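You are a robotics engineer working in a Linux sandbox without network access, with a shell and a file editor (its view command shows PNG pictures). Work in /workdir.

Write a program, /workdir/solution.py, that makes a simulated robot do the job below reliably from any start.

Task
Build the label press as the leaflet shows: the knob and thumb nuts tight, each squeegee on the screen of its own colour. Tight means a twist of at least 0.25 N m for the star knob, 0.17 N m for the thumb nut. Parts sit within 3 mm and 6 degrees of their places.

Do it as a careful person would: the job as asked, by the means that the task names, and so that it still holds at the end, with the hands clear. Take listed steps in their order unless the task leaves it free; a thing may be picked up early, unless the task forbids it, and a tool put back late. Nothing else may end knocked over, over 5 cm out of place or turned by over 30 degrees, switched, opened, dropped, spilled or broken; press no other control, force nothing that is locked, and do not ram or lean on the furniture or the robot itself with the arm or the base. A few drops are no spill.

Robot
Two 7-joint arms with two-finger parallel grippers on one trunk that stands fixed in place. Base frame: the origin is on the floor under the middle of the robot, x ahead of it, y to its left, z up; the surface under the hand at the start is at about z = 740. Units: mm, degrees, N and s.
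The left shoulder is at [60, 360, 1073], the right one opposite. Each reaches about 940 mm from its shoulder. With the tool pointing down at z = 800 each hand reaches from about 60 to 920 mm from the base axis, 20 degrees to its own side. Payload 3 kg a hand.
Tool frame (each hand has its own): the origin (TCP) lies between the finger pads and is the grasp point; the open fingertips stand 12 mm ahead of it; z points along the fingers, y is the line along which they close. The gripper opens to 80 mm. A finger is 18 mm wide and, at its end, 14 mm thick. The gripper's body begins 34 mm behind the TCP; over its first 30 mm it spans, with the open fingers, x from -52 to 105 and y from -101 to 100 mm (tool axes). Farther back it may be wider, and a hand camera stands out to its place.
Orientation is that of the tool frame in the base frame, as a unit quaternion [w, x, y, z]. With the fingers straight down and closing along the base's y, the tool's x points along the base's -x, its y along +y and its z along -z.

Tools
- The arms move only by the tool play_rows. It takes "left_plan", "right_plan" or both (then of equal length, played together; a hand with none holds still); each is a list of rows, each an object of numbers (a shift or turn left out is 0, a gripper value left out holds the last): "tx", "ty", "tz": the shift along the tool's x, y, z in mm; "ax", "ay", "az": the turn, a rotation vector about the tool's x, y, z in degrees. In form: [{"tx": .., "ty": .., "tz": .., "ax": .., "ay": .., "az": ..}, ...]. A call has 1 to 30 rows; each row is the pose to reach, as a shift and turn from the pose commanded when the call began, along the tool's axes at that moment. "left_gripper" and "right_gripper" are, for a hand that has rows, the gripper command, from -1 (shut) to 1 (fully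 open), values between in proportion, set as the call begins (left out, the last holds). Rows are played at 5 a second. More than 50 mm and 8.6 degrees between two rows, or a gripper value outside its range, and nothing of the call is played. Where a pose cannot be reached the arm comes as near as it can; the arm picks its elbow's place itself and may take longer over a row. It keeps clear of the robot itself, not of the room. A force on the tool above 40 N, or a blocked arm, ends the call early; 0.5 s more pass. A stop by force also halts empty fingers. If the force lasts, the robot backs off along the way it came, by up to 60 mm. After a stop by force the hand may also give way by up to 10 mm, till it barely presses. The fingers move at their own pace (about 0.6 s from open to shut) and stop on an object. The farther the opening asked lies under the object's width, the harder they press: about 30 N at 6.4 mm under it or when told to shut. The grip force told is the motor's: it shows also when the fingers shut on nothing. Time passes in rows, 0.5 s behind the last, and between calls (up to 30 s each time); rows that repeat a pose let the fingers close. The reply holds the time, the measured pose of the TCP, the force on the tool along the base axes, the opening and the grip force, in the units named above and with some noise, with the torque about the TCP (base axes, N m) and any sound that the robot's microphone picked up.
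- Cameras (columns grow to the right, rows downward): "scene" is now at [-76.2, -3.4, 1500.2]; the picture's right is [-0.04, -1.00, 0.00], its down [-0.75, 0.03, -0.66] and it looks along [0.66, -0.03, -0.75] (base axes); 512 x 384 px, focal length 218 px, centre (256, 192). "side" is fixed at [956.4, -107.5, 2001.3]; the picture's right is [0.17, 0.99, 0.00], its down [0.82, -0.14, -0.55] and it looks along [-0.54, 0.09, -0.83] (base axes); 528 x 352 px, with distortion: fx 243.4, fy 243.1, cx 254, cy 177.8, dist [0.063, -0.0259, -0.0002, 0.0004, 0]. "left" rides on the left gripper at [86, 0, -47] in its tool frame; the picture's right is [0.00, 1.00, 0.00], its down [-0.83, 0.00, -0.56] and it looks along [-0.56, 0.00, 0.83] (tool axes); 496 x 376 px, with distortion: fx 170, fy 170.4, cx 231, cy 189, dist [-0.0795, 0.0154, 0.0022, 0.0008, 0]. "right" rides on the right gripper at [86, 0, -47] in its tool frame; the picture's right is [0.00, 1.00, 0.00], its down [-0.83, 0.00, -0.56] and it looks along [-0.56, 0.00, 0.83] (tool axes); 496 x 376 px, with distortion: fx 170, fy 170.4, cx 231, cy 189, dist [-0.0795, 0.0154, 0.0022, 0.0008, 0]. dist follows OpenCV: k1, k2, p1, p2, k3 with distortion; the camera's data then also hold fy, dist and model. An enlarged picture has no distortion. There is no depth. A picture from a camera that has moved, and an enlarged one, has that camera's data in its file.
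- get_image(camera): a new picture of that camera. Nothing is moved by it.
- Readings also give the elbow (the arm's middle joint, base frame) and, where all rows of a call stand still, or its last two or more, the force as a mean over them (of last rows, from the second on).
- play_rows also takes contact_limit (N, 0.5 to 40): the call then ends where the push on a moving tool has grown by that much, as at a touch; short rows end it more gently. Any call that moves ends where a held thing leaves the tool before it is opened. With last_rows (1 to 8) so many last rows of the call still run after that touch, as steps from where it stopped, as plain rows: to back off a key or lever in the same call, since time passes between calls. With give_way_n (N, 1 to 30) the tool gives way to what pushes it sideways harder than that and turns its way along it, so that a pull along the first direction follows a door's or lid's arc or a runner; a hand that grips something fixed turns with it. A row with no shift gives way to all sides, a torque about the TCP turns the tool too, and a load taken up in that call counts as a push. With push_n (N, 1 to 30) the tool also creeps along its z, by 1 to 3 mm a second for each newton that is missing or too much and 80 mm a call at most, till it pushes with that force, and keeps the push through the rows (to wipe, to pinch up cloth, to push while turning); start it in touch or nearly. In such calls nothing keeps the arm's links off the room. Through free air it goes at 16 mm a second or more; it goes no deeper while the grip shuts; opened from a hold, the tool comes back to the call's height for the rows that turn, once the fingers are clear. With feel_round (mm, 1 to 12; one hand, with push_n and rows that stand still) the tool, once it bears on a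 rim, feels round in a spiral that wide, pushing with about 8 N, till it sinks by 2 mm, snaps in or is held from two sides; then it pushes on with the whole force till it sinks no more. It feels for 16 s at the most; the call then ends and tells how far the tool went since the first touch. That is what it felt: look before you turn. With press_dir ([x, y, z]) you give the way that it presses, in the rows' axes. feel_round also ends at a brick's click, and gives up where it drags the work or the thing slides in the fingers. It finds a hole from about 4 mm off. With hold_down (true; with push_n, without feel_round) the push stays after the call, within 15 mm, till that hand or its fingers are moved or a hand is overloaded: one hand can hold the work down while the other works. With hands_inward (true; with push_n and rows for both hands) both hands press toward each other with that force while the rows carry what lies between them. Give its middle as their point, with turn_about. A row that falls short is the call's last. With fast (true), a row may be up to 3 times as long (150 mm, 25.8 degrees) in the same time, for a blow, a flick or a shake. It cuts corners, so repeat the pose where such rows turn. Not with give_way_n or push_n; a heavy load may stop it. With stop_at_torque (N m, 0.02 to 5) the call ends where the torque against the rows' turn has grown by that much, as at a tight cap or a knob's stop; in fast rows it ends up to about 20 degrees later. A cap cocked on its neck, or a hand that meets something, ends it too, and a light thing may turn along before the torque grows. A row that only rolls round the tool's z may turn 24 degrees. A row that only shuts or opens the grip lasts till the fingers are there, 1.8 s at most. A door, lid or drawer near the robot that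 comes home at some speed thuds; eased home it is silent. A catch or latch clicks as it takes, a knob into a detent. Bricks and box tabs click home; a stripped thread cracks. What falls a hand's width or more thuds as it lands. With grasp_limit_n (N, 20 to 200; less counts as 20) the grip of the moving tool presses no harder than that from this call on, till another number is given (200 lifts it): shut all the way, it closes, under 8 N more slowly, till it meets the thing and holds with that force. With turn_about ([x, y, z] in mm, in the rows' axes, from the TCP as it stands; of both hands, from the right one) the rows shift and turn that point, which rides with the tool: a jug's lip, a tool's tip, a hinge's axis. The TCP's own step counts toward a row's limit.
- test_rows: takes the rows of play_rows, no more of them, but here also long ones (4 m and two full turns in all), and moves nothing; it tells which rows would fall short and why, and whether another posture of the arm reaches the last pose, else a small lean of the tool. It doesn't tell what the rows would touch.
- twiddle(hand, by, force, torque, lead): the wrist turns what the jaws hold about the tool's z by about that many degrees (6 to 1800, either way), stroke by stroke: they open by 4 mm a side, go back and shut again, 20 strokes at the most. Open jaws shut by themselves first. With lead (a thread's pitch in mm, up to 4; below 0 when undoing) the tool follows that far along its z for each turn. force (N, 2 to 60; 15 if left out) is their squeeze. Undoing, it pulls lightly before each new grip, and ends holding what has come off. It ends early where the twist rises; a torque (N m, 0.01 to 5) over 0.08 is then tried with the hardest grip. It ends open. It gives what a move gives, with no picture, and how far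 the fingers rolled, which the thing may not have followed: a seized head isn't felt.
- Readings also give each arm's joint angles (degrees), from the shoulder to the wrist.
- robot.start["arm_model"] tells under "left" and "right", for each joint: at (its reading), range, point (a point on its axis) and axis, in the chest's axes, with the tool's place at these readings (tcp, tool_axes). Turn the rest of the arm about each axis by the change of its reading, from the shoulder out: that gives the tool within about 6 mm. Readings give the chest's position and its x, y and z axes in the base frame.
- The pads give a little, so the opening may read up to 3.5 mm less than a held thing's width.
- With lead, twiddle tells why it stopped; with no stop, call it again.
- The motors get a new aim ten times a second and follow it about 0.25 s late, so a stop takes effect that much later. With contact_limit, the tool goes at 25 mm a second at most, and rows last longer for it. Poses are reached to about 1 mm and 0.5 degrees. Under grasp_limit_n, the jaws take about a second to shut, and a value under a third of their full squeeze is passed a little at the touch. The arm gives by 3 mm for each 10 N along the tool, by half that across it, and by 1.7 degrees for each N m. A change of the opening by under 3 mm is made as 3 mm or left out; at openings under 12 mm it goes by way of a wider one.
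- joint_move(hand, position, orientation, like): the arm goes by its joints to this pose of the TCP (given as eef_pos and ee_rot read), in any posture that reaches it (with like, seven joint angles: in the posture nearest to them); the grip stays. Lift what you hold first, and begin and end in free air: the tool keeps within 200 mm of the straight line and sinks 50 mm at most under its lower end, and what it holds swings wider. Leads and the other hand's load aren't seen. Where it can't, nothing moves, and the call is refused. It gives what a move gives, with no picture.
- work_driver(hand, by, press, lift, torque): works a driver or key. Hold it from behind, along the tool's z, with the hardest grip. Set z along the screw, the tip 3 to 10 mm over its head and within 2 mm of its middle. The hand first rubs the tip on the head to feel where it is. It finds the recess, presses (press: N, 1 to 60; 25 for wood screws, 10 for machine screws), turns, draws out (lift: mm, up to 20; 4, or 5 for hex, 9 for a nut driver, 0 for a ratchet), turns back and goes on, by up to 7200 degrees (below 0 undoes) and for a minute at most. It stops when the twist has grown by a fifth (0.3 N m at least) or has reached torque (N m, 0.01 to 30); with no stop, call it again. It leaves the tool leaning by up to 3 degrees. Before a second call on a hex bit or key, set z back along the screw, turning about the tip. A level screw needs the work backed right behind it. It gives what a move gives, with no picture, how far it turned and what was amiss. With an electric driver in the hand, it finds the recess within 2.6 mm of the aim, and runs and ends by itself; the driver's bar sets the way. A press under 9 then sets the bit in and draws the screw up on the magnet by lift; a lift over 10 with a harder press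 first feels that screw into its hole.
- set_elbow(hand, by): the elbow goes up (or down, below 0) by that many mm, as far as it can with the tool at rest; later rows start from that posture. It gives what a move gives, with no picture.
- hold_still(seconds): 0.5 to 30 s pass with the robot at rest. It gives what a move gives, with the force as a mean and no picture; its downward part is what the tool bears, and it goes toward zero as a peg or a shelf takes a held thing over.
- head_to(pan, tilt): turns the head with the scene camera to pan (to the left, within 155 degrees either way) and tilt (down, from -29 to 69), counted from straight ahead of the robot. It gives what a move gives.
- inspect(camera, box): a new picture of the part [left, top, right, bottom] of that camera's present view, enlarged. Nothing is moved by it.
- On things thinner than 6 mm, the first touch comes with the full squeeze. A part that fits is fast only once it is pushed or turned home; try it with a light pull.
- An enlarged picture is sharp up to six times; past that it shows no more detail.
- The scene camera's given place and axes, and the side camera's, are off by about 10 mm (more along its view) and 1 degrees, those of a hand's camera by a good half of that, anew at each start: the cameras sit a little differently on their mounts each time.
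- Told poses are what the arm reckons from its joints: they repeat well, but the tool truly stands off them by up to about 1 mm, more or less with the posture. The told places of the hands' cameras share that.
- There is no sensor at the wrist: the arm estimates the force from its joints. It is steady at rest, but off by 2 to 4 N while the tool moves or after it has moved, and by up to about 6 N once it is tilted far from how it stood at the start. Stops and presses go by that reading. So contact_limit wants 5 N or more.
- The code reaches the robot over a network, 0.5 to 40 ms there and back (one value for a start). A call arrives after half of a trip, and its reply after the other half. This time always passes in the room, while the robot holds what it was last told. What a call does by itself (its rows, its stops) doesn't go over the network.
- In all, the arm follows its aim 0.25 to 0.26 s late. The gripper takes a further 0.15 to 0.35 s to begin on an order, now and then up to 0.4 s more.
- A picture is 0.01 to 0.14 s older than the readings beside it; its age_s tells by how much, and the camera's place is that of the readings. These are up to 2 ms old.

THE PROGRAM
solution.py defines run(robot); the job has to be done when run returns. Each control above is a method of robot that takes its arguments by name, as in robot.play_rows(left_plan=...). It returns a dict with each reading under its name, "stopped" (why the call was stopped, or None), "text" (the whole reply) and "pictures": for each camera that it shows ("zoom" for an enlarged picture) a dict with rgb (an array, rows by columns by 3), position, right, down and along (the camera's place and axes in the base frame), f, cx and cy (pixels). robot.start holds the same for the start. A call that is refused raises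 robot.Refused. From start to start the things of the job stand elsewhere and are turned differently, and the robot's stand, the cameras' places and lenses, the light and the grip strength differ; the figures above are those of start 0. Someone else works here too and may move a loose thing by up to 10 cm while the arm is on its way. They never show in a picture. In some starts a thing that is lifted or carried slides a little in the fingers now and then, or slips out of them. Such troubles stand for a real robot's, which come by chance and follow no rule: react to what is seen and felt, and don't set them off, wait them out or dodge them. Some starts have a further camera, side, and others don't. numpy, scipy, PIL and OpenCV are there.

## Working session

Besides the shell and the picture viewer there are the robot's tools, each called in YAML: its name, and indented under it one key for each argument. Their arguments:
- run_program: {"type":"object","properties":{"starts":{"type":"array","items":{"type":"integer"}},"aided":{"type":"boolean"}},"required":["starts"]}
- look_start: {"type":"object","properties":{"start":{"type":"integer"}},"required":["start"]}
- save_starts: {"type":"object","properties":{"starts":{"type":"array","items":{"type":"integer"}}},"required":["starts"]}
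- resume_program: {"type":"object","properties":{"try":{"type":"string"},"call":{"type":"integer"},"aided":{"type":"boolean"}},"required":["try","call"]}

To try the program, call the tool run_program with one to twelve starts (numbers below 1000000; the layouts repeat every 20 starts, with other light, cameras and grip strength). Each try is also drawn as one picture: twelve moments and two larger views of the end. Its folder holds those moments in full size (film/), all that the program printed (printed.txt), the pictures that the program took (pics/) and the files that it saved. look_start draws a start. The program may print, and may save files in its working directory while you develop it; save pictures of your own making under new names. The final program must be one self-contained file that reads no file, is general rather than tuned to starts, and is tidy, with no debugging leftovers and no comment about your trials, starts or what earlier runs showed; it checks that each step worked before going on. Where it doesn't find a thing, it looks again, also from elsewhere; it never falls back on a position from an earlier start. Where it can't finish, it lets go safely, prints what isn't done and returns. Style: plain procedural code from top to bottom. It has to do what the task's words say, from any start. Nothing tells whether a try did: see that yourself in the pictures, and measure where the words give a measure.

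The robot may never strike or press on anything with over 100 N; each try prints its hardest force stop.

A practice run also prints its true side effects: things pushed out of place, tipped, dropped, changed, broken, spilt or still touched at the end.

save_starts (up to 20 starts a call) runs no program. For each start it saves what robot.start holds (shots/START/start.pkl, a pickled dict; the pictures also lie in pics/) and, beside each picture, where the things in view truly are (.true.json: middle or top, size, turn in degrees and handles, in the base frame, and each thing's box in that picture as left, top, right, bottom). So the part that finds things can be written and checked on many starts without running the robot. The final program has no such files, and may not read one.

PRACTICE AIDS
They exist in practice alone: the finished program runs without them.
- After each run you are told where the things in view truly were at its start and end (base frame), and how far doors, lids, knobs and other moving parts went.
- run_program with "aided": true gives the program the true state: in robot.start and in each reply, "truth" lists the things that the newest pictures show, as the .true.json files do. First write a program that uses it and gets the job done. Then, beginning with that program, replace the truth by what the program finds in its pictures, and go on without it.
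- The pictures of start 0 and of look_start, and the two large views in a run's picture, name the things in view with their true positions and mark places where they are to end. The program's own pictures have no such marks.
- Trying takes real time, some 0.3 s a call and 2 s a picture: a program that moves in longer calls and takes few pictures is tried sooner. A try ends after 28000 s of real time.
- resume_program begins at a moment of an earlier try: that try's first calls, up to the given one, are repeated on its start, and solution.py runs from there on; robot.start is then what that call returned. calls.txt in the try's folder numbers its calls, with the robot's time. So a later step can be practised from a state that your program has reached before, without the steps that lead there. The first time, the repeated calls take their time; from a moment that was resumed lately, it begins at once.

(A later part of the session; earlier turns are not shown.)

```bash
cd /workdir; cat src/p00_head.py src/p10_geom.py src/p20_parts.py src/p30_edges.py src/p40_fit.py
```

```text
"""Builds the label press in the leaflet's order.

Each hand calibrates its camera, finds the parts by colour and shape, and measures both the held part
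and its seat just before fitting it. Lengths are in mm, angles in degrees, poses are 4 x 4 matrices.
"""
import functools
import itertools

import cv2
import numpy as np
from numpy.linalg import inv, norm
from scipy.optimize import least_squares
from scipy.spatial.transform import Rotation

UP = np.array([0.0, 0.0, 1.0])
SIDE = {"left": 1, "right": -1}
TABLE_Z, BOARD_Z = 740.0, 749.0
TRAVEL_Z = 910.0
UNSEEN = -1.0

state = {}


class Trouble(Exception):
    """A step that could not be done."""


# ---------------------------------------------------------------- frames and shapes

def turn_z(degrees):
    return Rotation.from_euler("z", degrees, degrees=True).as_matrix()


def turn_by(vector):
    return Rotation.from_rotvec(vector, degrees=True).as_matrix()


def frame(position=(0, 0, 0), rotation=np.eye(3)):
    matrix = np.eye(4)
    matrix[:3, :3], matrix[:3, 3] = rotation, position
    return matrix


def flat(x, y, z, yaw=0.0):
    return frame((x, y, z), turn_z(yaw))


def apply(pose, points):
    return np.asarray(points, float) @ pose[:3, :3].T + pose[:3, 3]


def yaw_of(pose):
    return np.degrees(np.arctan2(pose[1, 0] - pose[0, 1], pose[0, 0] + pose[1, 1]))


def tilt_of(pose):
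    return np.degrees(np.arccos(np.clip(pose[2, 2], -1, 1)))


def wrap(angle, period=360.0):
    return (angle + period / 2) % period - period / 2


def unit(vectors):
    return vectors / np.maximum(norm(vectors, axis=-1, keepdims=True), 1e-9)


def box(x0, x1, y0, y1, z0, z1, fillet=0.0):
    return "box", np.array([x0, y0, z0], float), np.array([x1, y1, z1], float), fillet


def rod(x, y, radius, z0, z1):
    return "rod", np.array([x, y]), radius, z0, z1


def hole(x, y, radius, z):
    return "hole", np.array([x, y]), radius, z


def lobed(radius, depth, lobes, z0, z1):
    return "lobed", radius, depth, lobes, z0, z1


def distance_to(solids, points):
    """How far each point lies from the nearest solid; below 0 inside one."""
    nearest = np.full(len(points), np.inf)
    for solid in solids:
        if solid[0] == "hole":
            continue
        if solid[0] == "box":
            over = np.maximum(solid[1] - points, points - solid[2])
        else:
            centre, radius = solid[1:3] if solid[0] == "rod" else (0, solid[1] - solid[2] / 3)
            over = np.c_[norm(points[:, :2] - centre, axis=1) - radius,
                         np.maximum(solid[-2] - points[:, 2], points[:, 2] - solid[-1])]
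        nearest = np.minimum(nearest, norm(np.maximum(over, 0), axis=1) + np.minimum(over.max(1), 0))
    return nearest


# ---------------------------------------------------------------- the parts
# Each part's frame has its origin in the middle of its underside, z up.

QUARTERS = ((1, 0), (0, 1), (-1, 0), (0, -1))
POST, PEG = (0.0, 50.0), (0.0, -74.0)
COLOURS = ("red", "yellow", "black", "blue")
ARM_YAW = {"black": 0.0, "red": 90.0, "yellow": 180.0, "blue": 270.0}

SOLIDS = {
    "base": [box(-65, 65, -125, 125, 0, 12, 1.5), rod(*POST, 7.9, 12, 88.4), rod(*POST, 4, 90, 104.6),
             rod(36, 14, 7.9, 12, 51), hole(36, 14, 3.8, 51), box(-8, 8, -82, -66, 12, 32.6)],
    "platen": [box(-12.7, 12.7, -12.7, 12.7, 0, 34), box(-28, 28, -28, 28, 34, 44, 3.0)],
    "spacer": [rod(0, 0, 14, 0, 30), hole(0, 0, 8.55, 30)],
    "ring": [rod(0, 0, 19, 0, 10), hole(0, 0, 8.55, 10)],
    "collar": [rod(0, 0, 16, 0, 8), hole(0, 0, 8.55, 8)],
    "hub": [box(-48, 48, -48, 48, 0, 7.8), rod(0, 0, 17, 7.8, 30), hole(0, 0, 8.55, 30),
            box(48, 92, -16, 16, 0, 7.8), box(-92, -48, -16, 16, 0, 7.8),
            box(-16, 16, 48, 92, 0, 7.8), box(-16, 16, -92, -48, 0, 7.8)]
           + [solid for x, y in QUARTERS for solid in (rod(34 * x, 34 * y, 3, 7.8, 19.7), rod(64 * x, 64 * y, 3, 7.8, 27.5),
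                                                       hole(36 * (x + y), 36 * (x - y), 3.75, 7.9))],
    "pin": [rod(0, 0, 3, 0, 28), rod(0, 0, 7.95, 28.3, 45)],
    "knob": [rod(0, 0, 12.6, 0, 5.8), lobed(19.7, 2.9, 6, 5.8, 19.4), hole(0, 0, 4.3, 19.9)],
    "nut": [rod(0, 0, 8.3, 0, 3.35), rod(0, 0, 11.8, 3.35, 15.9), hole(0, 0, 3.3, 16)],
    "screen": [box(-45, 45, 4, 16, 0, 14), box(-45, 45, -72, -60, 0, 14), box(-45, -33, -60, 4, 0, 14),
               box(33, 45, -60, 4, 0, 14), box(-33, 33, -60, 4, 0, 0.6), box(-11.8, 11.8, 16, 72, 0, 10),
               hole(0, 32, 3.8, 10), hole(0, 62, 3.8, 10), box(-29, 29, -72, -69, 14, 27), box(-29, 29, -63, -60, 14, 27),
               box(-29, -26, -69, -63, 14, 27), box(26, 29, -69, -63, 14, 27)],
    "squeegee": [box(-25, 25, -2, 2, 0, 12), box(-27, 27, -7, 7, 12, 38, 2.2)],
    "pin-holder": [rod(0, 0, 20, 0, 28)],
    "squeegee-holder": [box(-29, 29, -6, 6, 0, 12)],
    "leaflet": [box(0.36 * z, 150, -215, 215, z, z + 20) for z in range(0, 280, 20)],
}
HEIGHT = {"base": 106, "platen": 44, "spacer": 30, "ring": 10, "collar": 8, "hub": 30, "pin": 46, "knob": 20,
          "nut": 16, "screen": 27, "squeegee": 38, "pin-holder": 28, "squeegee-holder": 12, "leaflet": 280}
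RADIUS = {"base": 142, "platen": 40, "spacer": 14, "ring": 19, "collar": 16, "hub": 94, "pin": 8, "knob": 20,
          "nut": 12, "screen": 85, "squeegee": 28, "pin-holder": 20, "squeegee-holder": 30, "leaflet": 265}
# The turn after which a part looks the same again; round parts have none.
PERIOD = {"base": 360, "platen": 90, "hub": 90, "knob": 60, "screen": 360, "squeegee": 180}
# The turns from which to start a fit, where a part's outline hardly tells its turn.
TRIAL_YAWS = {"knob": (0, 20, 40), "hub": (0, -4, 4)}
# The tilts at which a part may come to lie after a fall.
TILTS = {"platen": (66, 180), "spacer": (90,), "pin": (90,), "knob": (90, 180), "nut": (90, 180), "squeegee": (90, 106)}
# These stand in holders, so far over the board, and can't stand by themselves.
HOLDER = {"pin": 2, "squeegee": 1}

# For each part, in the leaflet's order: the hand that fits it, the part that carries it and its pose on that part.
PLAN = {"platen": ("right", "base", flat(*PEG, 12.7)), "spacer": ("right", "base", flat(*POST, 12.7)),
        "ring": ("right", "base", flat(*POST, 42.7)), "hub": ("right", "base", flat(*POST, 52.7)),
        "pin": ("right", "hub", flat(36, -36, -20)), "collar": ("right", "hub", flat(0, 0, 30)),
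        "knob": ("right", "base", flat(*POST, 90.5))}
PLAN.update({f"{c} screen": ("left", "hub", flat(0, 0, 0, ARM_YAW[c]) @ flat(0, -96, 8)) for c in COLOURS})
PLAN.update({f"{c} nut": ("right", "hub", flat(0, 0, 0, ARM_YAW[c]) @ flat(0, -64, 18)) for c in COLOURS})
PLAN.update({f"{c} squeegee": ("left", f"{c} screen", flat(0, -66, 15)) for c in COLOURS})

# How the pads can hold each part: the grip point, the part's width there and the turns of the hand.
ANY_TURN = range(0, 360, 30)
GRIPS = {"platen": [((0, 0, 40), 56, (0, 90, 180, 270))],
         "spacer": [((0, 0, 30), 28, ANY_TURN)], "ring": [((0, 0, 13.5), 38, ANY_TURN)],
         "hub": [((0, 0, 27), 34, (45, 135, 225, 315))], "pin": [((0, 0, 43), 16, ANY_TURN)],
         "collar": [((0, 0, 13.5), 32, ANY_TURN)],
         "knob": [((0, 0, 15), 37, range(0, 360, 60)), ((0, 0, 15), 39, range(30, 360, 60))],
         "nut": [((0, 0, 14.5), 23.6, ANY_TURN), ((0, 0, 18), 23.6, ANY_TURN)],
         "screen": [((0, 30, 14), 23.6, (270,)), ((39, -16, 16), 12, (90, 270)), ((-39, -16, 16), 12, (90, 270))],
         "squeegee": [((0, 0, 33), 14, (0, 180)), ((0, 0, 35), 54, (90, 270))]}
BASE_HANDLES = [(*PEG, 28), (*POST, 78)]
# How far above its seat a part meets its pin or hole.
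ENTRY = {"platen": 22, "spacer": 94, "ring": 64, "hub": 54, "pin": 28, "collar": 24, "knob": 16, "screen": 20,
         "nut": 10, "squeegee": 12}
# How far above its seat the hand lets a part slide down the post, because the post's top is at the palm.
SLIDE = {"spacer": 33, "ring": 20}
# How far above its seat a part may stop once it is on its pins or at the start of its thread.
ENGAGED = {"platen": 11, "spacer": 37, "ring": 24, "hub": 11, "pin": 11, "collar": 2, "knob": 10.5, "screen": 7,
           "nut": 7.7, "squeegee": 3}
# The share of a part's edges that a picture must show for it to count as on its seat, where that isn't 0.55.
PROOF = {"pin": 0.63, "screen": 0.45, "squeegee": 0.72}
THREAD_PITCH = {"knob": 1.25, "nut": 1.0}


def kind_of(name):
    return name.split()[-1]


def is_fallen(pose):
    return tilt_of(pose) > 25


def painted_solids(kind):
    """The part without the pin's shaft or a squeegee's blade, which are also out of sight while it stands."""
    return SOLIDS[kind][kind in HOLDER:]


def shown_solids(name, pose):
    return SOLIDS[kind_of(name)] if is_fallen(pose) else painted_solids(kind_of(name))


def middle_of(name, pose):
    kind = kind_of(name)
    return apply(pose, (0, 0, {"platen": 36, "pin": 36, "squeegee": 25}.get(kind, HEIGHT[kind] / 2)))


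def hand_solids(opening):
    fingers = [box(-9.5, 9.5, *sorted((side * (opening / 2 + low), side * (opening / 2 + high))), far, near)
               for side in (-1, 1) for low, high, near, far in ((0, 14, 12, -6), (5, 19, -6, -14), (7, 26, -14, -34))]
    return fingers + [box(-20, 20, -101, 101, -130, -34), box(-53, -20, -22, 22, -90, -45), rod(0, 0, 48, -230, -100)]


# ---------------------------------------------------------------- matching shapes to pictures

def spaced(length, step):
    count = max(2, int(length / step))
    return (np.arange(count) + 0.5) / count


def box_edges(solid, eye, step):
    _, low, high, fillet = solid
    ends = np.array([low + fillet, high - fillet])
    for along, a, b in ((0, 1, 2), (1, 2, 0), (2, 0, 1)):
        share = spaced(ends[1, along] - ends[0, along], step)
        for i, j in ((0, 0), (0, 1), (1, 0), (1, 1)):
            faces = int((eye[a] > ends[i, a]) == i) + int((eye[b] > ends[j, b]) == j)
            if faces == 0 or (fillet and faces == 2):
                continue
            points = np.zeros((len(share), 3))
            points[:, along] = ends[0, along] + share * (ends[1, along] - ends[0, along])
            points[:, a], points[:, b] = ends[i, a], ends[j, b]
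            tangents = np.tile(np.eye(3)[along], (len(share), 1))
            if fillet:
                out = unit(np.cross(tangents, points - eye))
                points += fillet * out * np.sign(out[:, [a]] * (2 * i - 1) + out[:, [b]] * (2 * j - 1))
            yield points, tangents


def round_edges(solid, eye, step):
    if solid[0] == "lobed":
        _, radius, depth, lobes, *levels = solid
        centre = np.zeros(2)
    else:
        _, centre, radius, *levels = solid
        depth, lobes = 0.0, 0
    angle = 2 * np.pi * spaced(max(2 * np.pi * radius, 14 * step), step)
    out = np.c_[np.cos(angle), np.sin(angle)]
    side = np.c_[-out[:, 1], out[:, 0]]
    reach = radius - depth / 2 * (1 - np.cos(lobes * angle))
    rim = centre + reach[:, None] * out
    along = unit(reach[:, None] * side - (depth / 2 * lobes * np.sin(lobes * angle))[:, None] * out)
    facing = ((eye[:2] - rim) * np.c_[along[:, 1], -along[:, 0]]).sum(1) > 0
    for z in levels:
        cap = (eye[2] > z) == (z == levels[-1])
        seen = np.full(len(rim), cap) | (facing & (solid[0] != "hole"))
        yield np.c_[rim, np.full(len(rim), z)][seen], np.c_[along, np.zeros(len(rim))][seen]
    away = eye[:2] - centre
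    if solid[0] == "rod" and norm(away) > radius:
        heights = levels[0] + spaced(levels[1] - levels[0], step) * (levels[1] - levels[0])
        for sign in (-1, 1):
            at = np.arctan2(away[1], away[0]) + sign * np.arccos(radius / norm(away))
            foot = centre + radius * np.array([np.cos(at), np.sin(at)])
            yield np.c_[np.tile(foot, (len(heights), 1)), heights], np.tile(UP, (len(heights), 1))


def blocked(solids, points, eye, margin):
    """Which points the solids, grown by margin, hide from the eye."""
    ray = eye - points
    ray[np.abs(ray) < 1e-6] = 1e-6
    hidden = np.zeros(len(points), bool)
    for solid in solids:
        if solid[0] == "box":
            grow = margin - 0.45 * solid[3]
            a, b = (solid[1] - grow - points) / ray, (solid[2] + grow - points) / ray
            first, last = np.minimum(a, b).max(1), np.maximum(a, b).min(1)
        elif solid[0] == "hole":
            continue
        else:
            centre, radius = (solid[1], solid[2]) if solid[0] == "rod" else (0, solid[1] - solid[2] * (margin < 0))
            a, b = (solid[-2] - margin - points[:, 2]) / ray[:, 2], (solid[-1] + margin - points[:, 2]) / ray[:, 2]
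            offset, speed = points[:, :2] - centre, (ray[:, :2] ** 2).sum(1)
            middle = -(offset * ray[:, :2]).sum(1) / speed
            square = middle ** 2 - ((offset ** 2).sum(1) - (radius + margin) ** 2) / speed
            half = np.where(square > 0, np.sqrt(np.abs(square)), -1.0)
            first, last = np.maximum(np.minimum(a, b), middle - half), np.minimum(np.maximum(a, b), middle + half)
        hidden |= (last > np.maximum(first, 0)) & (first < 1)
    return hidden


def edges_of(solids, eye, step):
    pieces = [piece for solid in solids
              for piece in (box_edges if solid[0] == "box" else round_edges)(solid, eye, step)]
    return np.vstack([p for p, _ in pieces]), np.vstack([t for _, t in pieces])


def lowest_level(name, pose):
    return apply(pose, edges_of(SOLIDS[kind_of(name)], apply(inv(pose), (1e5, 7e4, 0)), 2.0)[0])[:, 2].min()


def pixels_of(view, points):
    local = (np.asarray(points, float) - view["pose"][:3, 3]) @ view["pose"][:3, :3]
    x, y = (local[..., i] / np.maximum(local[..., 2], 1.0) for i in (0, 1))
    if view["lens"] is not None:
        k1, k2, p1, p2 = view["lens"][:4]
        r = x * x + y * y
        k = 1 + k1 * r + k2 * r * r
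        x, y = x * k + 2 * p1 * x * y + p2 * (r + 2 * x * x), y * k + p1 * (r + 2 * y * y) + 2 * p2 * x * y
    return np.stack([x, y], -1) * view["focal"] + view["centre"]


def inside(view, pixels, border=4):
    height, width = view["image"].shape[:2]
    return ((pixels > border) & (pixels < (width - 1 - border, height - 1 - border))).all(-1)


def sample(image, pixels):
    grid = pixels.reshape(len(pixels), -1, 2).astype(np.float32)
    values = cv2.remap(image, grid, None, cv2.INTER_LINEAR, borderMode=cv2.BORDER_REPLICATE)
    return values.reshape(pixels.shape[:-1] + image.shape[2:])


def normals_of(view, points, tangents):
    along = unit(pixels_of(view, points + 0.2 * tangents) - pixels_of(view, points))
    return np.stack([-along[..., 1], along[..., 0]], -1)


def visible_edges(view, solids, pose, step, others=()):
    """Edge points and directions of a posed shape that this view shows, in the shape's own frame."""
    eye = view["pose"][:3, 3]
    points, tangents = edges_of(solids, apply(inv(pose), eye), step)
    world = apply(pose, points)
    keep = ~blocked(solids, points, apply(inv(pose), eye), -0.15) & inside(view, pixels_of(view, world))
    for shape, place, margin in list(others) + view["screened"]:
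        keep &= ~blocked(shape, apply(inv(place), world), apply(inv(place), eye), margin)
    return points[keep], tangents[keep]


def edge_offsets(view, pixels, normals, reach):
    """How far along its normal the likeliest edge lies from each pixel, and how clear that edge is."""
    steps = np.arange(-np.ceil(reach) - 1.5, np.ceil(reach) + 1.6, 0.5)
    sideways = np.c_[normals[:, 1], -normals[:, 0]]
    line = pixels[:, None] + steps[:, None] * normals[:, None]
    profile = sum(sample(view["image"], line + shift * sideways[:, None]) for shift in (-2, -1, 0, 1, 2)) / 5
    slope = norm(profile[:, 2:] - profile[:, :-2], axis=2)
    before, middle, after, steps = slope[:, :-2], slope[:, 1:-1], slope[:, 2:], steps[2:-2]
    merit = np.where((middle > before) & (middle >= after), middle, 0) ** 0.7 * np.exp(-(steps / reach) ** 2)
    best = np.arange(len(pixels)), merit.argmax(1)
    bend = np.maximum(2 * middle[best] - before[best] - after[best], 1e-6)
    offsets = steps[best[1]] + np.clip(0.25 * (after[best] - before[best]) / bend, -0.25, 0.25)
    return offsets, np.clip(middle[best] / view["grain"] - 1.0, 0, 3) / 3 * (merit[best] > 0)


def make_view(picture, pose):
    image = cv2.GaussianBlur(picture["rgb"].astype(np.float32), (0, 0), 0.9)
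    slope = norm(image[1:, 1:] - image[1:, :-1], axis=2), norm(image[1:, 1:] - image[:-1, 1:], axis=2)
    return {"image": image, "pose": pose, "lens": picture.get("dist"), "screened": [],
            "focal": np.array([picture["f"], picture.get("fy", picture["f"])]),
            "centre": np.array([picture["cx"], picture["cy"]]) - 0.5,
            "grain": max(0.6, float(np.median(np.minimum(*slope))) * 1.3)}


def scale_of(view, position):
    """Pixels per mm there."""
    return view["focal"][0] / max(20.0, apply(inv(view["pose"]), position)[2])


def refine(views, solids, pose, spread, others=(), axes=None, reach=2.0):
    """Fits the shape's edges to the pictures; gives the pose and the share of edges met, or UNSEEN if it is hidden.

    spread is how far the pose may be off: three shifts and three turns, along and about the axes given.
    """
    axes = pose if axes is None else axes
    local, change, spread = inv(axes) @ pose, np.zeros(6), np.asarray(spread, float)

    def posed(values):
        return axes @ frame(values[:3], turn_by(values[3:])) @ local

    for span in reach * np.array([1, 0.8, 0.55, 0.4, 0.25, 0.2]):
        pose, slopes, offsets, weights, limits = posed(change), [], [], [], []
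        for view in views:
            scale = scale_of(view, pose[:3, 3])
            points, tangents = visible_edges(view, solids, pose, max(0.7, 4 / scale), others)
            if len(points) < 5:
                continue
            pixels = pixels_of(view, apply(pose, points))
            normals = normals_of(view, apply(pose, points), tangents @ pose[:3, :3].T)
            offset, clear = edge_offsets(view, pixels, normals, max(2.5, span * scale))
            moved = [pixels_of(view, apply(posed(change + 0.01 * d), points)) - pixels for d in np.eye(6)]
            slopes.append(100 * (np.array(moved) * normals).sum(2).T)
            offsets.append(offset)
            weights.append(clear)
            limits.append(np.full(len(offset), max(0.7, 0.2 * scale, 0.35 * span * scale)))
        if sum(map(len, offsets)) < 12:
            return pose, UNSEEN
        slopes, offsets, weights, limits = map(np.concatenate, (slopes, offsets, weights, limits))
        update = np.zeros(6)
        for _ in range(6):
            weighted = slopes.T * weights / (1 + ((offsets - slopes @ update) / limits) ** 2) / (2.5 * limits) ** 2
            update = np.linalg.solve(weighted @ slopes + np.diag(spread ** -2), weighted @ offsets - change / spread ** 2)
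        change += update
    met = np.abs(offsets - slopes @ update) < 1.5 * limits
    return posed(change), float(np.mean(met * np.minimum(2 * weights, 1)))
```

```bash
cd /workdir; cat src/p50_motion.py src/p60_camera.py
```

```text
# ---------------------------------------------------------------- moving the arms

def act(name, **arguments):
    try:
        reply = getattr(state["robot"], name)(**arguments)
    except state["robot"].Refused as refusal:
        raise Trouble(f"{name} was refused: {refusal}") from refusal
    if "left_eef_pos" in reply:
        state["readings"], state["settled"] = reply, name == "hold_still"
    return reply


def reading(hand, name):
    return state["readings"][f"{hand}_{name}"]


def tool_of(hand):
    w, x, y, z = reading(hand, "ee_rot")
    return frame(reading(hand, "eef_pos"), Rotation.from_quat([x, y, z, w]).as_matrix())


def settle():
    if not state["settled"]:
        act("hold_still", seconds=0.5)


def pointing_down(position, yaw=0.0, lean=0.0):
    """A tool pose. At yaw 0 the camera is on the robot's side; lean tips the fingers away from the camera."""
    return frame(position, turn_z(yaw) @ turn_by([0, -lean, 0]) @ np.diag([-1.0, 1.0, -1.0]))


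def shifted(pose, shift):
    return frame(shift) @ pose


def shoulder_of(hand):
    return np.array([60.0, 360.0 * SIDE[hand], 1073.0])


def bearing_of(hand, position):
    away = position - shoulder_of(hand)
    return np.degrees(np.arctan2(away[1], away[0]))


def heading_of(tool):
    return yaw_of(tool @ pointing_down((0, 0, 0)))


def twist_of(hand, pose):
    """How far the hand is turned from the middle of its range."""
    return wrap(heading_of(pose) - bearing_of(hand, pose[:3, 3]) + 28 * SIDE[hand])


def stretch_of(hand, pose):
    """The distance from shoulder to wrist that this pose needs."""
    away = apply(inv(pose), shoulder_of(hand)) + [0, 0, 207]
    return np.hypot(norm(away[:2]) - 88, away[2])


def within_reach(hand, pose):
    return 300 < stretch_of(hand, pose) < 706 and abs(twist_of(hand, pose)) < 168


def play(hand, poses, **options):
    origin = inv(tool_of(hand))
    rows = []
    for pose in poses:
        step = origin @ pose
        numbers = np.r_[step[:3, 3], Rotation.from_matrix(step[:3, :3]).as_rotvec(degrees=True)]
        rows.append(dict(zip(("tx", "ty", "tz", "ax", "ay", "az"), map(float, numbers))))
    return act("play_rows", **{hand + "_plan": rows}, **options)


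def move(hand, goal, step):
    """Goes straight to the pose, turning the way the wrist allows."""
    for _ in range(8):
        start = tool_of(hand)
        yaw = (twist_of(hand, goal) + bearing_of(hand, goal[:3, 3])
               - twist_of(hand, start) - bearing_of(hand, start[:3, 3]))
        tilt = Rotation.from_matrix(start[:3, :3].T @ turn_z(-yaw) @ goal[:3, :3]).as_rotvec(degrees=True)
        shift = goal[:3, 3] - start[:3, 3]
        count = int(max(norm(shift) / step, np.hypot(yaw, norm(tilt)) / 7.5)) + 1
        shares = np.arange(1, min(count, 22) + 1) / count
        reply = play(hand, [frame(start[:3, 3] + s * shift, turn_z(s * yaw) @ start[:3, :3] @ turn_by(s * tilt))
                            for s in shares])
        if reply["stopped"]:
            raise Trouble(f"the {hand} hand was {reply['stopped']}")
        if count <= 22:
            break


def miss_of(hand, goal):
    error = inv(tool_of(hand)) @ goal
    return norm(error[:3, 3]), np.degrees(Rotation.from_matrix(error[:3, :3]).magnitude())


def move_exactly(hand, goal):
    for _ in range(3):
        move(hand, goal, 15.0)
        settle()
        if np.abs(tool_of(hand) - goal)[:3, 3].max() < 0.65 and miss_of(hand, goal)[1] < 0.55:
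            break


def lower(hand, level, step):
    """Goes straight down, slowly, to this level or until it touches. Tells if it got there untouched."""
    start = tool_of(hand)
    depth = start[2, 3] - level
    count = int(np.clip(depth / step, 2, 27))
    poses = [shifted(start, -depth * min(1, k / count) * UP) for k in range(1, count + 3)]
    stopped = play(hand, poses, contact_limit=8)["stopped"]
    settle()
    return not stopped


def roll(hand, degrees, sink):
    """Sinks by so much and turns the hand clockwise about its own axis."""
    rows = [{"tz": sink, "az": float(angle)} for angle in np.linspace(0, degrees, int(abs(degrees) / 23.5) + 2)]
    stopped = act("play_rows", **{hand + "_plan": rows})["stopped"]
    if stopped:
        raise Trouble(f"the {hand} hand was {stopped}")


def lifted(pose):
    """The pose at the height for travel at least, or higher by as much as the camera hangs under the fingers."""
    lowest = min(pose[2, 3], apply(pose, (110, 0, -44))[2])
    return shifted(pose, max(0.0, TRAVEL_Z - lowest) * UP)


def rise(hand):
    if miss_of(hand, lifted(tool_of(hand)))[0] > 5:
        move(hand, lifted(tool_of(hand)), 25.0)


def arrive(hand, goal):
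    """Goes straight to the pose and tells if the hand got there."""
    for step in (35.0, 25.0):
        move(hand, goal, step)
        if miss_of(hand, goal)[0] < 6 and miss_of(hand, goal)[1] < 5:
            return True
    return False


def skew_of(hand):
    """How far the arm has wound itself round the shoulder."""
    return abs(wrap(reading(hand, "joint angles")[0] + SIDE[hand] * bearing_of(hand, tool_of(hand)[:3, 3])))


def travel(hand, goal):
    """Goes up, across at a safe height and down to the pose, by way of the parking place if the arm is wound up."""
    above = lifted(goal)
    for again in (False, True):
        rise(hand)
        if again or (skew_of(hand) > 55 and miss_of(hand, above)[0] > 100):
            park(hand)
        if arrive(hand, above) and (goal[2, 3] > above[2, 3] - 1 or arrive(hand, goal)):
            return
    raise Trouble(f"the {hand} hand did not get to where it was sent")


def set_jaws(hand, opening):
    act("play_rows", **{hand + "_plan": [{"tz": 0.0}] * 4, hand + "_gripper": float(np.clip(opening / 40 - 1, -1, 1))})
    if reading(hand, "gripper_width") < opening - 3:
        act("hold_still", seconds=1.0)
    return reading(hand, "gripper_width")


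def unwind(hand, ahead, shoulder, elbow):
    """Takes the hand high up on its own side, so far ahead, with its joints bent about so. Tells if that worked."""
    pose = pointing_down((ahead, 400 * SIDE[hand], 1030))
    if not arrive(hand, pose) or skew_of(hand) > 20:
        try:
            act("joint_move", hand=hand, position=pose[:3, 3].tolist(), orientation=[0, 0, 1, 0],
                like=[-6, shoulder, 0, elbow, 0, 55, -6])
        except Trouble:
            return False
    return True


def park(hand):
    """Takes the hand out of the way. An arm that is wound up far can only unwind while its upper arm stands upright."""
    rise(hand)
    for ahead in (590, 560, 620):
        if unwind(hand, 430, -28, 153):
            break
        unwind(hand, ahead, 0, 125)


# ---------------------------------------------------------------- the hand cameras

def camera_of(hand):
    return tool_of(hand) @ state["mount"][hand]


def photograph(hand, points):
    """An enlarged picture that takes in these points."""
    settle()
    wide = dict(state["wide"][hand], pose=camera_of(hand))
    pixels = pixels_of(wide, points)
    size = np.array(wide["image"].shape[1::-1], float)
    span = size * np.clip((np.ptp(pixels, axis=0) / size).max(), 1 / 6, 0.95)
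    corner = np.clip((pixels.min(0) + pixels.max(0) - span) / 2, 0, size - span)
    reply = act("inspect", camera=hand, box=[int(round(v)) for v in np.r_[corner, corner + span]])
    view = make_view(reply["pictures"]["zoom"], wide["pose"])
    view.update(hand=hand, tool=tool_of(hand))
    view["screened"] = [(hand_solids(reading(hand, "gripper_width")), view["tool"], 1.2)]
    if state["held"]:
        view["screened"].append((SOLIDS[kind_of(state["held"])], view["tool"] @ state["in hand"], 2.0))
    return view


def ring_round(centre, radius):
    angles = np.radians(np.arange(0, 360, 30))
    return centre + radius * np.c_[np.cos(angles), np.sin(angles), 0 * angles]


def viewpoint(hand, target, distance, yaw=0.0, slant=15.0, lean=0.0):
    """The tool pose whose camera sees the target from this distance, slant degrees off the tool's axis."""
    pose = pointing_down((0, 0, 0), yaw, lean)
    sight = np.array([-np.sin(np.radians(slant)), 0, np.cos(np.radians(slant))])
    return shifted(pose, target - apply(pose, state["mount"][hand][:3, 3] + distance * sight))


def rays_of(view, pixels):
    flat_rays = (np.asarray(pixels, float) - view["centre"]) / view["focal"]
    return unit(np.c_[flat_rays, np.ones(len(flat_rays))])


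def on_level(view, pixels, height):
    rays = rays_of(view, pixels) @ view["pose"][:3, :3].T
    return view["pose"][:3, 3] + rays * ((height - view["pose"][2, 3]) / np.minimum(rays[:, 2:], -0.05))


def texture_marks(view, middle):
    """SIFT marks of the table, taken from the picture as it would look from straight above."""
    steps = np.arange(-220, 220, 0.8)
    x, y = np.meshgrid(middle[0] + steps, middle[1] + steps)
    pixels = pixels_of(view, np.dstack([x, y, np.full(x.shape, BOARD_Z)]))
    grey = cv2.cvtColor(sample(view["image"], pixels).astype(np.uint8), cv2.COLOR_RGB2GRAY)
    mask = inside(view, pixels, 12).astype(np.uint8)
    marks, codes = cv2.SIFT_create(1500, contrastThreshold=0.008, enable_precise_upscale=True).detectAndCompute(grey, mask)
    places = middle + np.array([(steps[0] + 0.8 * m.pt[0], steps[0] + 0.8 * m.pt[1], 0) for m in marks])
    return places, rays_of(view, pixels_of(view, places)), codes


def mount_from_texture(views, middle, mount):
    """The camera's pose on the hand that makes the rays to the same marks meet."""
    pairs = []
    for (one, a), (two, b) in itertools.combinations([(v["tool"], texture_marks(v, middle)) for v in views], 2):
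        found = [(m.queryIdx, m.trainIdx) for m, second in cv2.BFMatcher().knnMatch(a[2], b[2], k=2)
                 if m.distance < 0.78 * second.distance and norm(a[0][m.queryIdx] - b[0][m.trainIdx]) < 45]
        if found:
            i, j = np.array(found).T
            pairs.append((one, a[1][i], two, b[1][j]))

    def gaps(change):
        trial = mount @ frame(change[:3], turn_by(change[3:]))
        misses = [change / [40, 40, 40, 4, 4, 4]]
        for one, rays_one, two, rays_two in pairs:
            one, two = one @ trial, two @ trial
            misses.append(unit(np.cross(rays_one @ one[:3, :3].T, rays_two @ two[:3, :3].T)) @ (two - one)[:3, 3])
        return np.concatenate(misses)

    change = np.zeros(6)
    for scale in (4.0, 1.5, 0.5):
        change = least_squares(gaps, change, loss="cauchy", f_scale=scale).x
    return mount @ frame(change[:3], turn_by(change[3:])), int((np.abs(gaps(change)) < 1.0).sum())


def tray_middle(hand):
    return np.array([605.0, 310.0 * SIDE[hand], BOARD_Z])


def survey(hand):
    """Pictures of this hand's side of the table from several wrist turns."""
    views = []
    for distance, yaw, slant, lean in ((330, 0, 12, 0), (280, 85, 22, 0), (280, 165, 18, 0),
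                                       (270, 60, 30, -15), (270, -55, 25, 0), (290, 0, 15, 22)):
        travel(hand, viewpoint(hand, tray_middle(hand), distance, -yaw * SIDE[hand], slant, lean))
        act("hold_still", seconds=1.0)
        views.append(photograph(hand, ring_round(tray_middle(hand), 0.58 * distance)))
    return views


def calibrate(hand):
    """Finds how the camera sits on the hand and how it renders wood. Returns the survey's views."""
    picture = state["robot"].start["pictures"][hand]
    axes = state["start tool"][hand][:3, :3].T @ np.array([picture["right"], picture["down"], picture["along"]]).T
    state["mount"][hand] = frame((86, 0, -47), Rotation.from_matrix(axes).as_matrix())
    state["wide"][hand] = make_view(picture, None)
    views = []
    for _ in range(2):
        views += survey(hand)
        state["mount"][hand], marks = mount_from_texture(views, tray_middle(hand), state["mount"][hand])
        if marks > 200:
            break
    else:
        raise Trouble(f"the {hand} camera could not be calibrated")
    for view in views:
        view["pose"] = view["tool"] @ state["mount"][hand]
    state["wood"][hand] = np.median([np.median(np.log(view["image"] + 8), (0, 1)) for view in views], 0)
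    return views
```

```bash
cd /workdir; cat src/p70_find.py src/p75_plan.py
```

```text
# ---------------------------------------------------------------- finding parts by colour and outline

# Colours as log(red / green) and log(blue / green), each less that of the table's wood.
TINTS = {"wood": (0.0, 0.0), "grey": (-0.15, 0.22), "red": (0.95, 0.24), "yellow": (0.08, -0.75),
         "blue": (-0.45, 0.8), "orange": (0.46, -0.37), "green": (-0.45, 0.12), "violet": (0.0, 0.6)}
PAINT = {"base": "green", "platen": "light", "spacer": "black", "ring": "yellow", "collar": "light", "hub": "grey",
         "pin": "orange", "knob": "grey", "nut": "yellow", "leaflet": "light"}
OUTLINE_LEVEL = {"base": 9, "platen": 42, "spacer": 29, "ring": 9, "collar": 7, "hub": 7, "pin": 44, "knob": 19,
                 "nut": 15, "screen": 13, "squeegee": 36}
CELL = 1.5


def hand_mask(view):
    """Which pixels show the hand or what it holds."""
    height, width = view["image"].shape[:2]
    pixels = np.mgrid[2:width:4, 2:height:4].T
    eye = view["pose"][:3, 3]
    points = apply(view["pose"], 400 * rays_of(view, pixels.reshape(-1, 2)))
    hidden = sum(blocked(solids, apply(inv(place), points), apply(inv(place), eye), margin + 1)
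                 for solids, place, margin in view["screened"])
    return cv2.resize(hidden.reshape(pixels.shape[:2]).astype(np.float32), (width, height)) > 0


def paint_map(view, name):
    """How much each pixel looks like this part's colour, from 0 to 1; NaN on the hand."""
    paint = PAINT.get(kind_of(name), name.split()[0])
    if paint not in view:
        logs = np.log(view["image"] + 8) - state["wood"][view["hand"]]
        nearness = {tint: 1 / np.square(1e-3 + np.square(logs[..., ::2] - logs[..., 1:2] - centre).sum(2))
                    for tint, centre in TINTS.items()}
        shade = {"black": 0.3 - 1.5 * logs.mean(2), "light": 1.0 + 1.5 * logs.mean(2)}.get(paint, 1.0)
        share = nearness.get(paint, nearness["grey"]) / sum(nearness.values())
        view[paint] = np.where(hand_mask(view), np.nan, share * np.clip(shade, 0, 1)).astype(np.float32)
    return view[paint]


def level_grid(centre, reach, z):
    steps = CELL * np.arange(-int(reach / CELL), int(reach / CELL) + 1)
    x, y = np.meshgrid(centre[0] + steps, centre[1] + steps)
    return np.c_[x.ravel(), y.ravel(), np.full(x.size, z)], x.shape


def paint_at(views, name, points, shape):
    """How well the views agree that these points have the part's colour."""
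    values = []
    for view in views:
        pixels = pixels_of(view, points).reshape(shape + (2,))
        values.append(np.where(inside(view, pixels, 1), sample(paint_map(view, name), pixels), np.nan))
    values = np.ma.masked_invalid(values)
    return (values.mean(0) * (0.4 + 0.6 * np.sqrt(values.min(0)))).filled(0.0)


def outline_kernel(kind, pose, level):
    """Weights that sum the colour inside the part's outline at this level, less that in a band round it."""
    points, shape = level_grid((0, 0), RADIUS[kind] + 10, level)
    if is_fallen(pose):
        solid = blocked(painted_solids(kind), apply(inv(pose), points - 50 * UP), apply(inv(pose), 1e5 * UP), 0.0)
    else:
        points = apply(inv(pose), points)
        solid = distance_to(SOLIDS[kind], points) < 0
        for _, centre, radius, _ in (s for s in SOLIDS[kind] if s[0] == "hole" and s[3] < points[0, 2] + 3):
            solid &= norm(points[:, :2] - centre, axis=1) > radius
    solid = solid.reshape(shape).astype(np.float32)
    band = cv2.dilate(solid, cv2.getStructuringElement(cv2.MORPH_ELLIPSE, (7, 7))) - solid
    return solid / solid.sum() - band / band.sum()


def others_than(*names, margin=0.5):
    return [(SOLIDS[kind_of(name)], pose, margin) for name, pose in state["pose"].items() if name not in names]


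def moving_with(name):
    """A part of the press takes the rest of the press with it."""
    return state["fitted"] if name in state["fitted"] else [name]


def like_turns(kind):
    """The turns about z that leave the part as it was."""
    return [flat(0, 0, 0, yaw) for yaw in range(0, 360, PERIOD.get(kind, 30))]


def set_pose(name, pose, parts):
    """Notes the part's pose, turned the like way that is nearest to the last one, and moves these parts with it."""
    last = state["pose"].setdefault(name, pose)
    change = max((pose @ turn @ inv(last) for turn in like_turns(kind_of(name))), key=np.trace)
    for part in parts:
        state["pose"][part] = change @ state["pose"][part]


def rests_of(name):
    """The poses over the origin in which the part may rest, the one that it starts in first."""
    kind = kind_of(name)
    if name in state["fitted"]:
        return [flat(0, 0, TABLE_Z if kind == "base" else state["pose"][name][2, 3])]
    floors = [BOARD_Z, TABLE_Z, TABLE_Z + 13] + [TABLE_Z + 61] * ("hub" in state["fitted"])
    rests = [flat(0, 0, floor) for floor in ([BOARD_Z + HOLDER[kind]] if kind in HOLDER else floors)]
    for floor, tilt in itertools.product(floors, TILTS.get(kind, ())):
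        pose = frame(rotation=turn_by([tilt, 0, 0]))
        pose = shifted(pose, -middle_of(name, pose))
        rests.append(shifted(pose, (floor - lowest_level(name, pose)) * UP))
    return rests


def is_borne(name, pose):
    """Whether there is something for the part to rest on there."""
    foot = np.r_[middle_of(name, pose)[:2], lowest_level(name, pose)]
    return name in state["fitted"] or foot[2] < BOARD_Z + 3 or any(
        distance_to(solids, apply(inv(place), [foot])) < 6 for solids, place, _ in others_than(name))


def outline_matches(views, name, centre, reach, rest):
    """The few poses, resting so, at which the part's colour and outline fit best, with their scores."""
    kind = kind_of(name)
    level = middle_of(name, rest)[2] if is_fallen(rest) else rest[2, 3] + OUTLINE_LEVEL[kind]
    points, shape = level_grid(centre, reach + RADIUS[kind], level)
    paint = paint_at(views, name, points, shape).astype(np.float32)
    for solids, pose, _ in others_than(*moving_with(name)):
        near = norm(points[:, :2] - pose[:2, 3], axis=1) < 150
        paint.ravel()[np.flatnonzero(near)[distance_to(solids, apply(inv(pose), points[near])) < 2]] = 0
    period = 360 if 0 < tilt_of(rest) < 179 else PERIOD.get(kind, 1)
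    yaws = np.arange(0, period, min(15.0, 250 / RADIUS[kind]))
    scores = np.array([cv2.filter2D(paint, -1, outline_kernel(kind, flat(0, 0, 0, yaw) @ rest, level),
                                    borderType=cv2.BORDER_CONSTANT).ravel() for yaw in yaws])
    matches = []
    for _ in range(5):
        turn, cell = np.unravel_index(scores.argmax(), scores.shape)
        matches.append((scores[turn, cell], flat(*points[cell, :2], 0, yaws[turn]) @ rest))
        alike = np.abs(wrap(yaws - yaws[turn])) < (60 if period == 360 else 360)
        scores[np.ix_(alike, norm(points - points[cell], axis=1) < RADIUS[kind])] = -1
    return [(score, pose) for score, pose in matches if score > max(0.3, 0.75 * matches[0][0])]


def locate(views, name, centre, reach, rests):
    """Searches the views for the part, up to reach from this centre. Notes its pose and tells if it was found."""
    best, others = 0.35, others_than(*moving_with(name))
    matches = [match for rest in rests for match in outline_matches(views, name, centre, reach, rest)]
    for (score, pose), yaw in itertools.product(matches, TRIAL_YAWS.get(name, (0,))):
        spread = (4, 4, 0.05, 0.01, 0.01, 15 if is_fallen(pose) else 5)
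        pose, support = refine(views, shown_solids(name, pose), pose @ flat(0, 0, 0, yaw), spread, others,
                               frame(middle_of(name, pose)), 4.0)
        if score ** 0.5 * support > best and is_borne(name, pose):
            best = score ** 0.5 * support
            set_pose(name, pose if is_fallen(pose) else flat(*pose[:3, 3], yaw_of(pose)), moving_with(name))
    return best > 0.35


def look_down(hand, target, yaw, points, slants=(6, 15, 25, 35, 45)):
    """A picture from above the target, with the hand turned to this yaw or as near to it as it can."""
    for turn, slant in itertools.product((0, 30, -30, 70, -70), slants):
        pose = viewpoint(hand, target, (TRAVEL_Z + 47 - target[2]) / np.cos(np.radians(slant)), yaw + turn, slant)
        pose[2, 3] = TRAVEL_Z
        if free_to_turn(hand, pose):
            break
    travel(hand, pose)
    return photograph(hand, points)


def look_closer(hand, name):
    """Looks from three sides how the part lies, and tells if it is there."""
    middle = middle_of(name, state["pose"][name])
    views = [look_down(hand, middle, yaw * SIDE[hand], ring_round(middle, RADIUS[kind_of(name)] + 35), (25, 35, 15, 45))
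             for yaw in (-100, -10, 70)]
    return locate(views, name, middle, 25, rests_of(name))


def search(hand, name, centre):
    """Looks for the part round this place, then farther off, each time from two sides."""
    for offset in ((0, 0), (-130, 0), (0, 150), (0, -150), (110, 0)):
        spot, views = np.r_[centre[:2] + offset, BOARD_Z], []
        for yaw in (0, -85 * SIDE[hand]):
            pose = viewpoint(hand, spot, 290, yaw, 20)
            if free_to_turn(hand, pose):
                travel(hand, pose)
                views.append(photograph(hand, ring_round(spot, 180)))
        if views and locate(views, name, spot, 170, rests_of(name)) and (name in state["fitted"] or look_closer(hand, name)):
            return
    raise Trouble(f"the {name} was not found")


def find_press(hand):
    """Finds the press anew by the last large part that was put on it."""
    mark = [name for name in state["fitted"] if RADIUS[kind_of(name)] > 80][-1]
    search(hand, mark, state["pose"][mark][:3, 3])


def locate_leaflet(views):
    """Finds the foot of the standing leaflet, the longest straight edge of white, so that the hands keep off it."""
    points, shape = level_grid((800, 0), 480, TABLE_Z + 2)
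    white = cv2.erode(paint_at(views, "leaflet", points, shape).astype(np.float32), np.ones((3, 9))) > 0.3
    fronts = points[np.flatnonzero(white & ~np.roll(white, 1, axis=1))] - (4 * CELL, 0, 0)
    fronts, best = fronts[fronts[:, 0] > 700], []
    for yaw in np.arange(-30, 30, 0.5):
        local = fronts @ turn_z(yaw)
        counts, ends = np.histogram(local[:, 0], np.arange(500, 1200, 2.0))
        line = local[np.abs(local[:, 0] - ends[counts.argmax()] - 1) < 4]
        if len(line) > max(len(best), 100):
            best, middle = line, np.percentile(line, (1, 99), axis=0).mean(0)
            state["pose"]["leaflet"] = flat(*(turn_z(yaw) @ middle)[:2], TABLE_Z, yaw)


# ---------------------------------------------------------------- choosing grips

@functools.lru_cache
def hand_points(opening):
    """Points all over the front of the hand, with its camera."""
    pieces = []
    for _, low, high, _ in [s for s in hand_solids(opening) if s[0] == "box"] + [box(55, 110, -18, 18, -75, -44)]:
        low = np.maximum(low, (-200, -200, -75))
        axes = [np.linspace(a, b, int((b - a) / step) + 2) for a, b, step in zip(low, high, (4, 4, 10))]
        pieces.append(np.stack(np.meshgrid(*axes), -1).reshape(-1, 3))
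    return np.vstack(pieces)


def awkwardness(hand, tool, opening, things):
    """Grows as the hand comes near these things or the end of its reach; endless if the pose can't be used."""
    if not within_reach(hand, tool):
        return np.inf
    points, gaps = apply(tool, hand_points(opening)), [99.0]
    for name, pose in things.items():
        kind, local = kind_of(name), apply(inv(pose), points)
        near = (norm(local[:, :2], axis=1) < RADIUS[kind] + 15) & (local[:, 2] < HEIGHT[kind] + 15)
        if near.any():
            gaps.append(distance_to(SOLIDS[kind], local[near]).min())
    if min(gaps) < 0.3:
        return np.inf
    strain = (twist_of(hand, tool) / 190) ** 4 + np.exp((stretch_of(hand, tool) - 720) / 25)
    return np.exp(-np.array(gaps) / 4).sum() + strain


def free_to_turn(hand, tool):
    """Whether the hand reaches this pose and can turn round there without touching the leaflet."""
    leaflet = state["pose"].get("leaflet", flat(1e4, 0, 0))
    return within_reach(hand, tool) and distance_to(SOLIDS["leaflet"], apply(inv(leaflet) @ tool, [(0, 0, -45)])) > 108


def view_is_barred(hand, tool, name):
    """Whether another part would stand between the camera and the fingers."""
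    eye = (tool @ state["mount"][hand])[:3, 3]
    return any(blocked(solids, apply(inv(pose), [tool[:3, 3]]), apply(inv(pose), eye), 4.0)[0]
               for solids, pose, _ in others_than(name))


def seat_of(name):
    return state["pose"][PLAN[name][1]] @ PLAN[name][2]


def jaws_for(width):
    return min(80.0, width + 10.0)


def best_turn(hand, name, grip, width):
    """Of the like ways to seat the part, the one that suits the hand best: its awkwardness and turn."""
    options = []
    for turn in like_turns(kind_of(name)):
        seat = seat_of(name) @ turn @ flat(0, 0, SLIDE.get(name, 0))
        options.append((awkwardness(hand, seat @ grip, jaws_for(width), {**state["pose"], name: seat}), turn))
    return min(options, key=lambda option: option[0])


def plain_grips(ways):
    """The tool's poses on the part for these ways to hold it, each with the width there and a cost by its rank."""
    return [(pointing_down(point, yaw), width, 2.0 * (rank > 0))
            for rank, (point, width, yaws) in enumerate(ways) for yaw in yaws]


def leaning_grips(name):
    """Grips with the hand leaning, the jaws closing level and all of it just clear of what the part lies on."""
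    pose, grips = state["pose"][name], []
    floor = lowest_level(name, pose)
    for (grip, width, _), lean in itertools.product(plain_grips(GRIPS[kind_of(name)]), range(-180, 180, 5)):
        tool = pose @ grip @ frame(rotation=turn_by([0, lean, 0]))
        if tool[2, 2] < -0.6 and abs(tool[2, 1]) < 0.25:
            raised = shifted(tool, max(0.0, floor + 1 - apply(tool, hand_points(width))[:, 2].min()) * UP)
            over = raised[2, 3] - max(tool[2, 3], middle_of(name, pose)[2])
            if over < 10:
                grips.append((inv(pose) @ raised, width, max(0.0, over / 10)))
    return grips


def tilt_left(grip):
    """How far from upright the part held so must be let go, the hand leaning as far as a table allows."""
    return min(tilt_of(pointing_down((0, 0, 0), 0, lean) @ inv(grip)) for lean in range(-50, 35, 5))


def choose_grip(hand, name, grips, cost_after):
    """Of these grips the one that suits both taking the part and what comes after, or None if there is no room.

    A grip counts as worse for each time that it has been tried on this part.
    """
    best, choice = np.inf, None
    for grip, width, cost in grips:
        tool = state["pose"][name] @ grip
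        cost += awkwardness(hand, tool, jaws_for(width), state["pose"]) + 3 * view_is_barred(hand, tool, name)
        cost += sum(np.trace(tried[:3, :3].T @ tool[:3, :3]) > 2.9 for tried in state["tried"])
        if cost < best and cost + cost_after(grip, width) < best:
            best, choice = cost + cost_after(grip, width), (grip, width)
    return choice


def free_spot(name):
    """Of the places that parts as large have left on the board, the one with the most room round it."""
    def room(spot):
        return min(distance_to(solids, apply(inv(pose), [spot, spot + 55 * UP])).min() for solids, pose, _ in others_than(name))

    spots = [home for part, home in state["home"].items() if PLAN[part][0] == PLAN[name][0]
             and RADIUS[kind_of(part)] >= RADIUS[kind_of(name)] and part in state["fitted"] + [name]]
    return max(spots, key=room)


def pose_to_set_down(hand, name):
    """The tool's pose that has the held part on a free spot: upright, or else lying so that it is easy to take."""
    spot, opening, options = free_spot(name), jaws_for(state["width"]), []
    for yaw, lean in itertools.product(ANY_TURN, range(-50, 45, 5)):
        tool = pointing_down((0, 0, 0), yaw, lean)
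        part = tool @ state["in hand"]
        lowest = lowest_level(name, part)
        fall = max(0.0, lowest + 1 - apply(tool, hand_points(opening))[:, 2].min())
        tool = shifted(tool, spot - middle_of(name, part) * (1, 1, 0) + (fall - lowest) * UP)
        cost = awkwardness(hand, tool, opening, state["pose"]) + fall / 4
        cost += abs(tilt_of(part) - 90 * (kind_of(name) in HOLDER)) / 10
        if tilt_of(part) > 45:
            next_tool = pointing_down(spot + 16 * UP, np.degrees(np.arctan2(part[1, 2], part[0, 2])), -45)
            cost += min(5.0, awkwardness(hand, next_tool, opening, state["pose"]))
        options.append((cost, tool))
    cost, tool = min(options, key=lambda option: option[0])
    if cost == np.inf:
        raise Trouble(f"there is no room to set the {name} down")
    return tool
```

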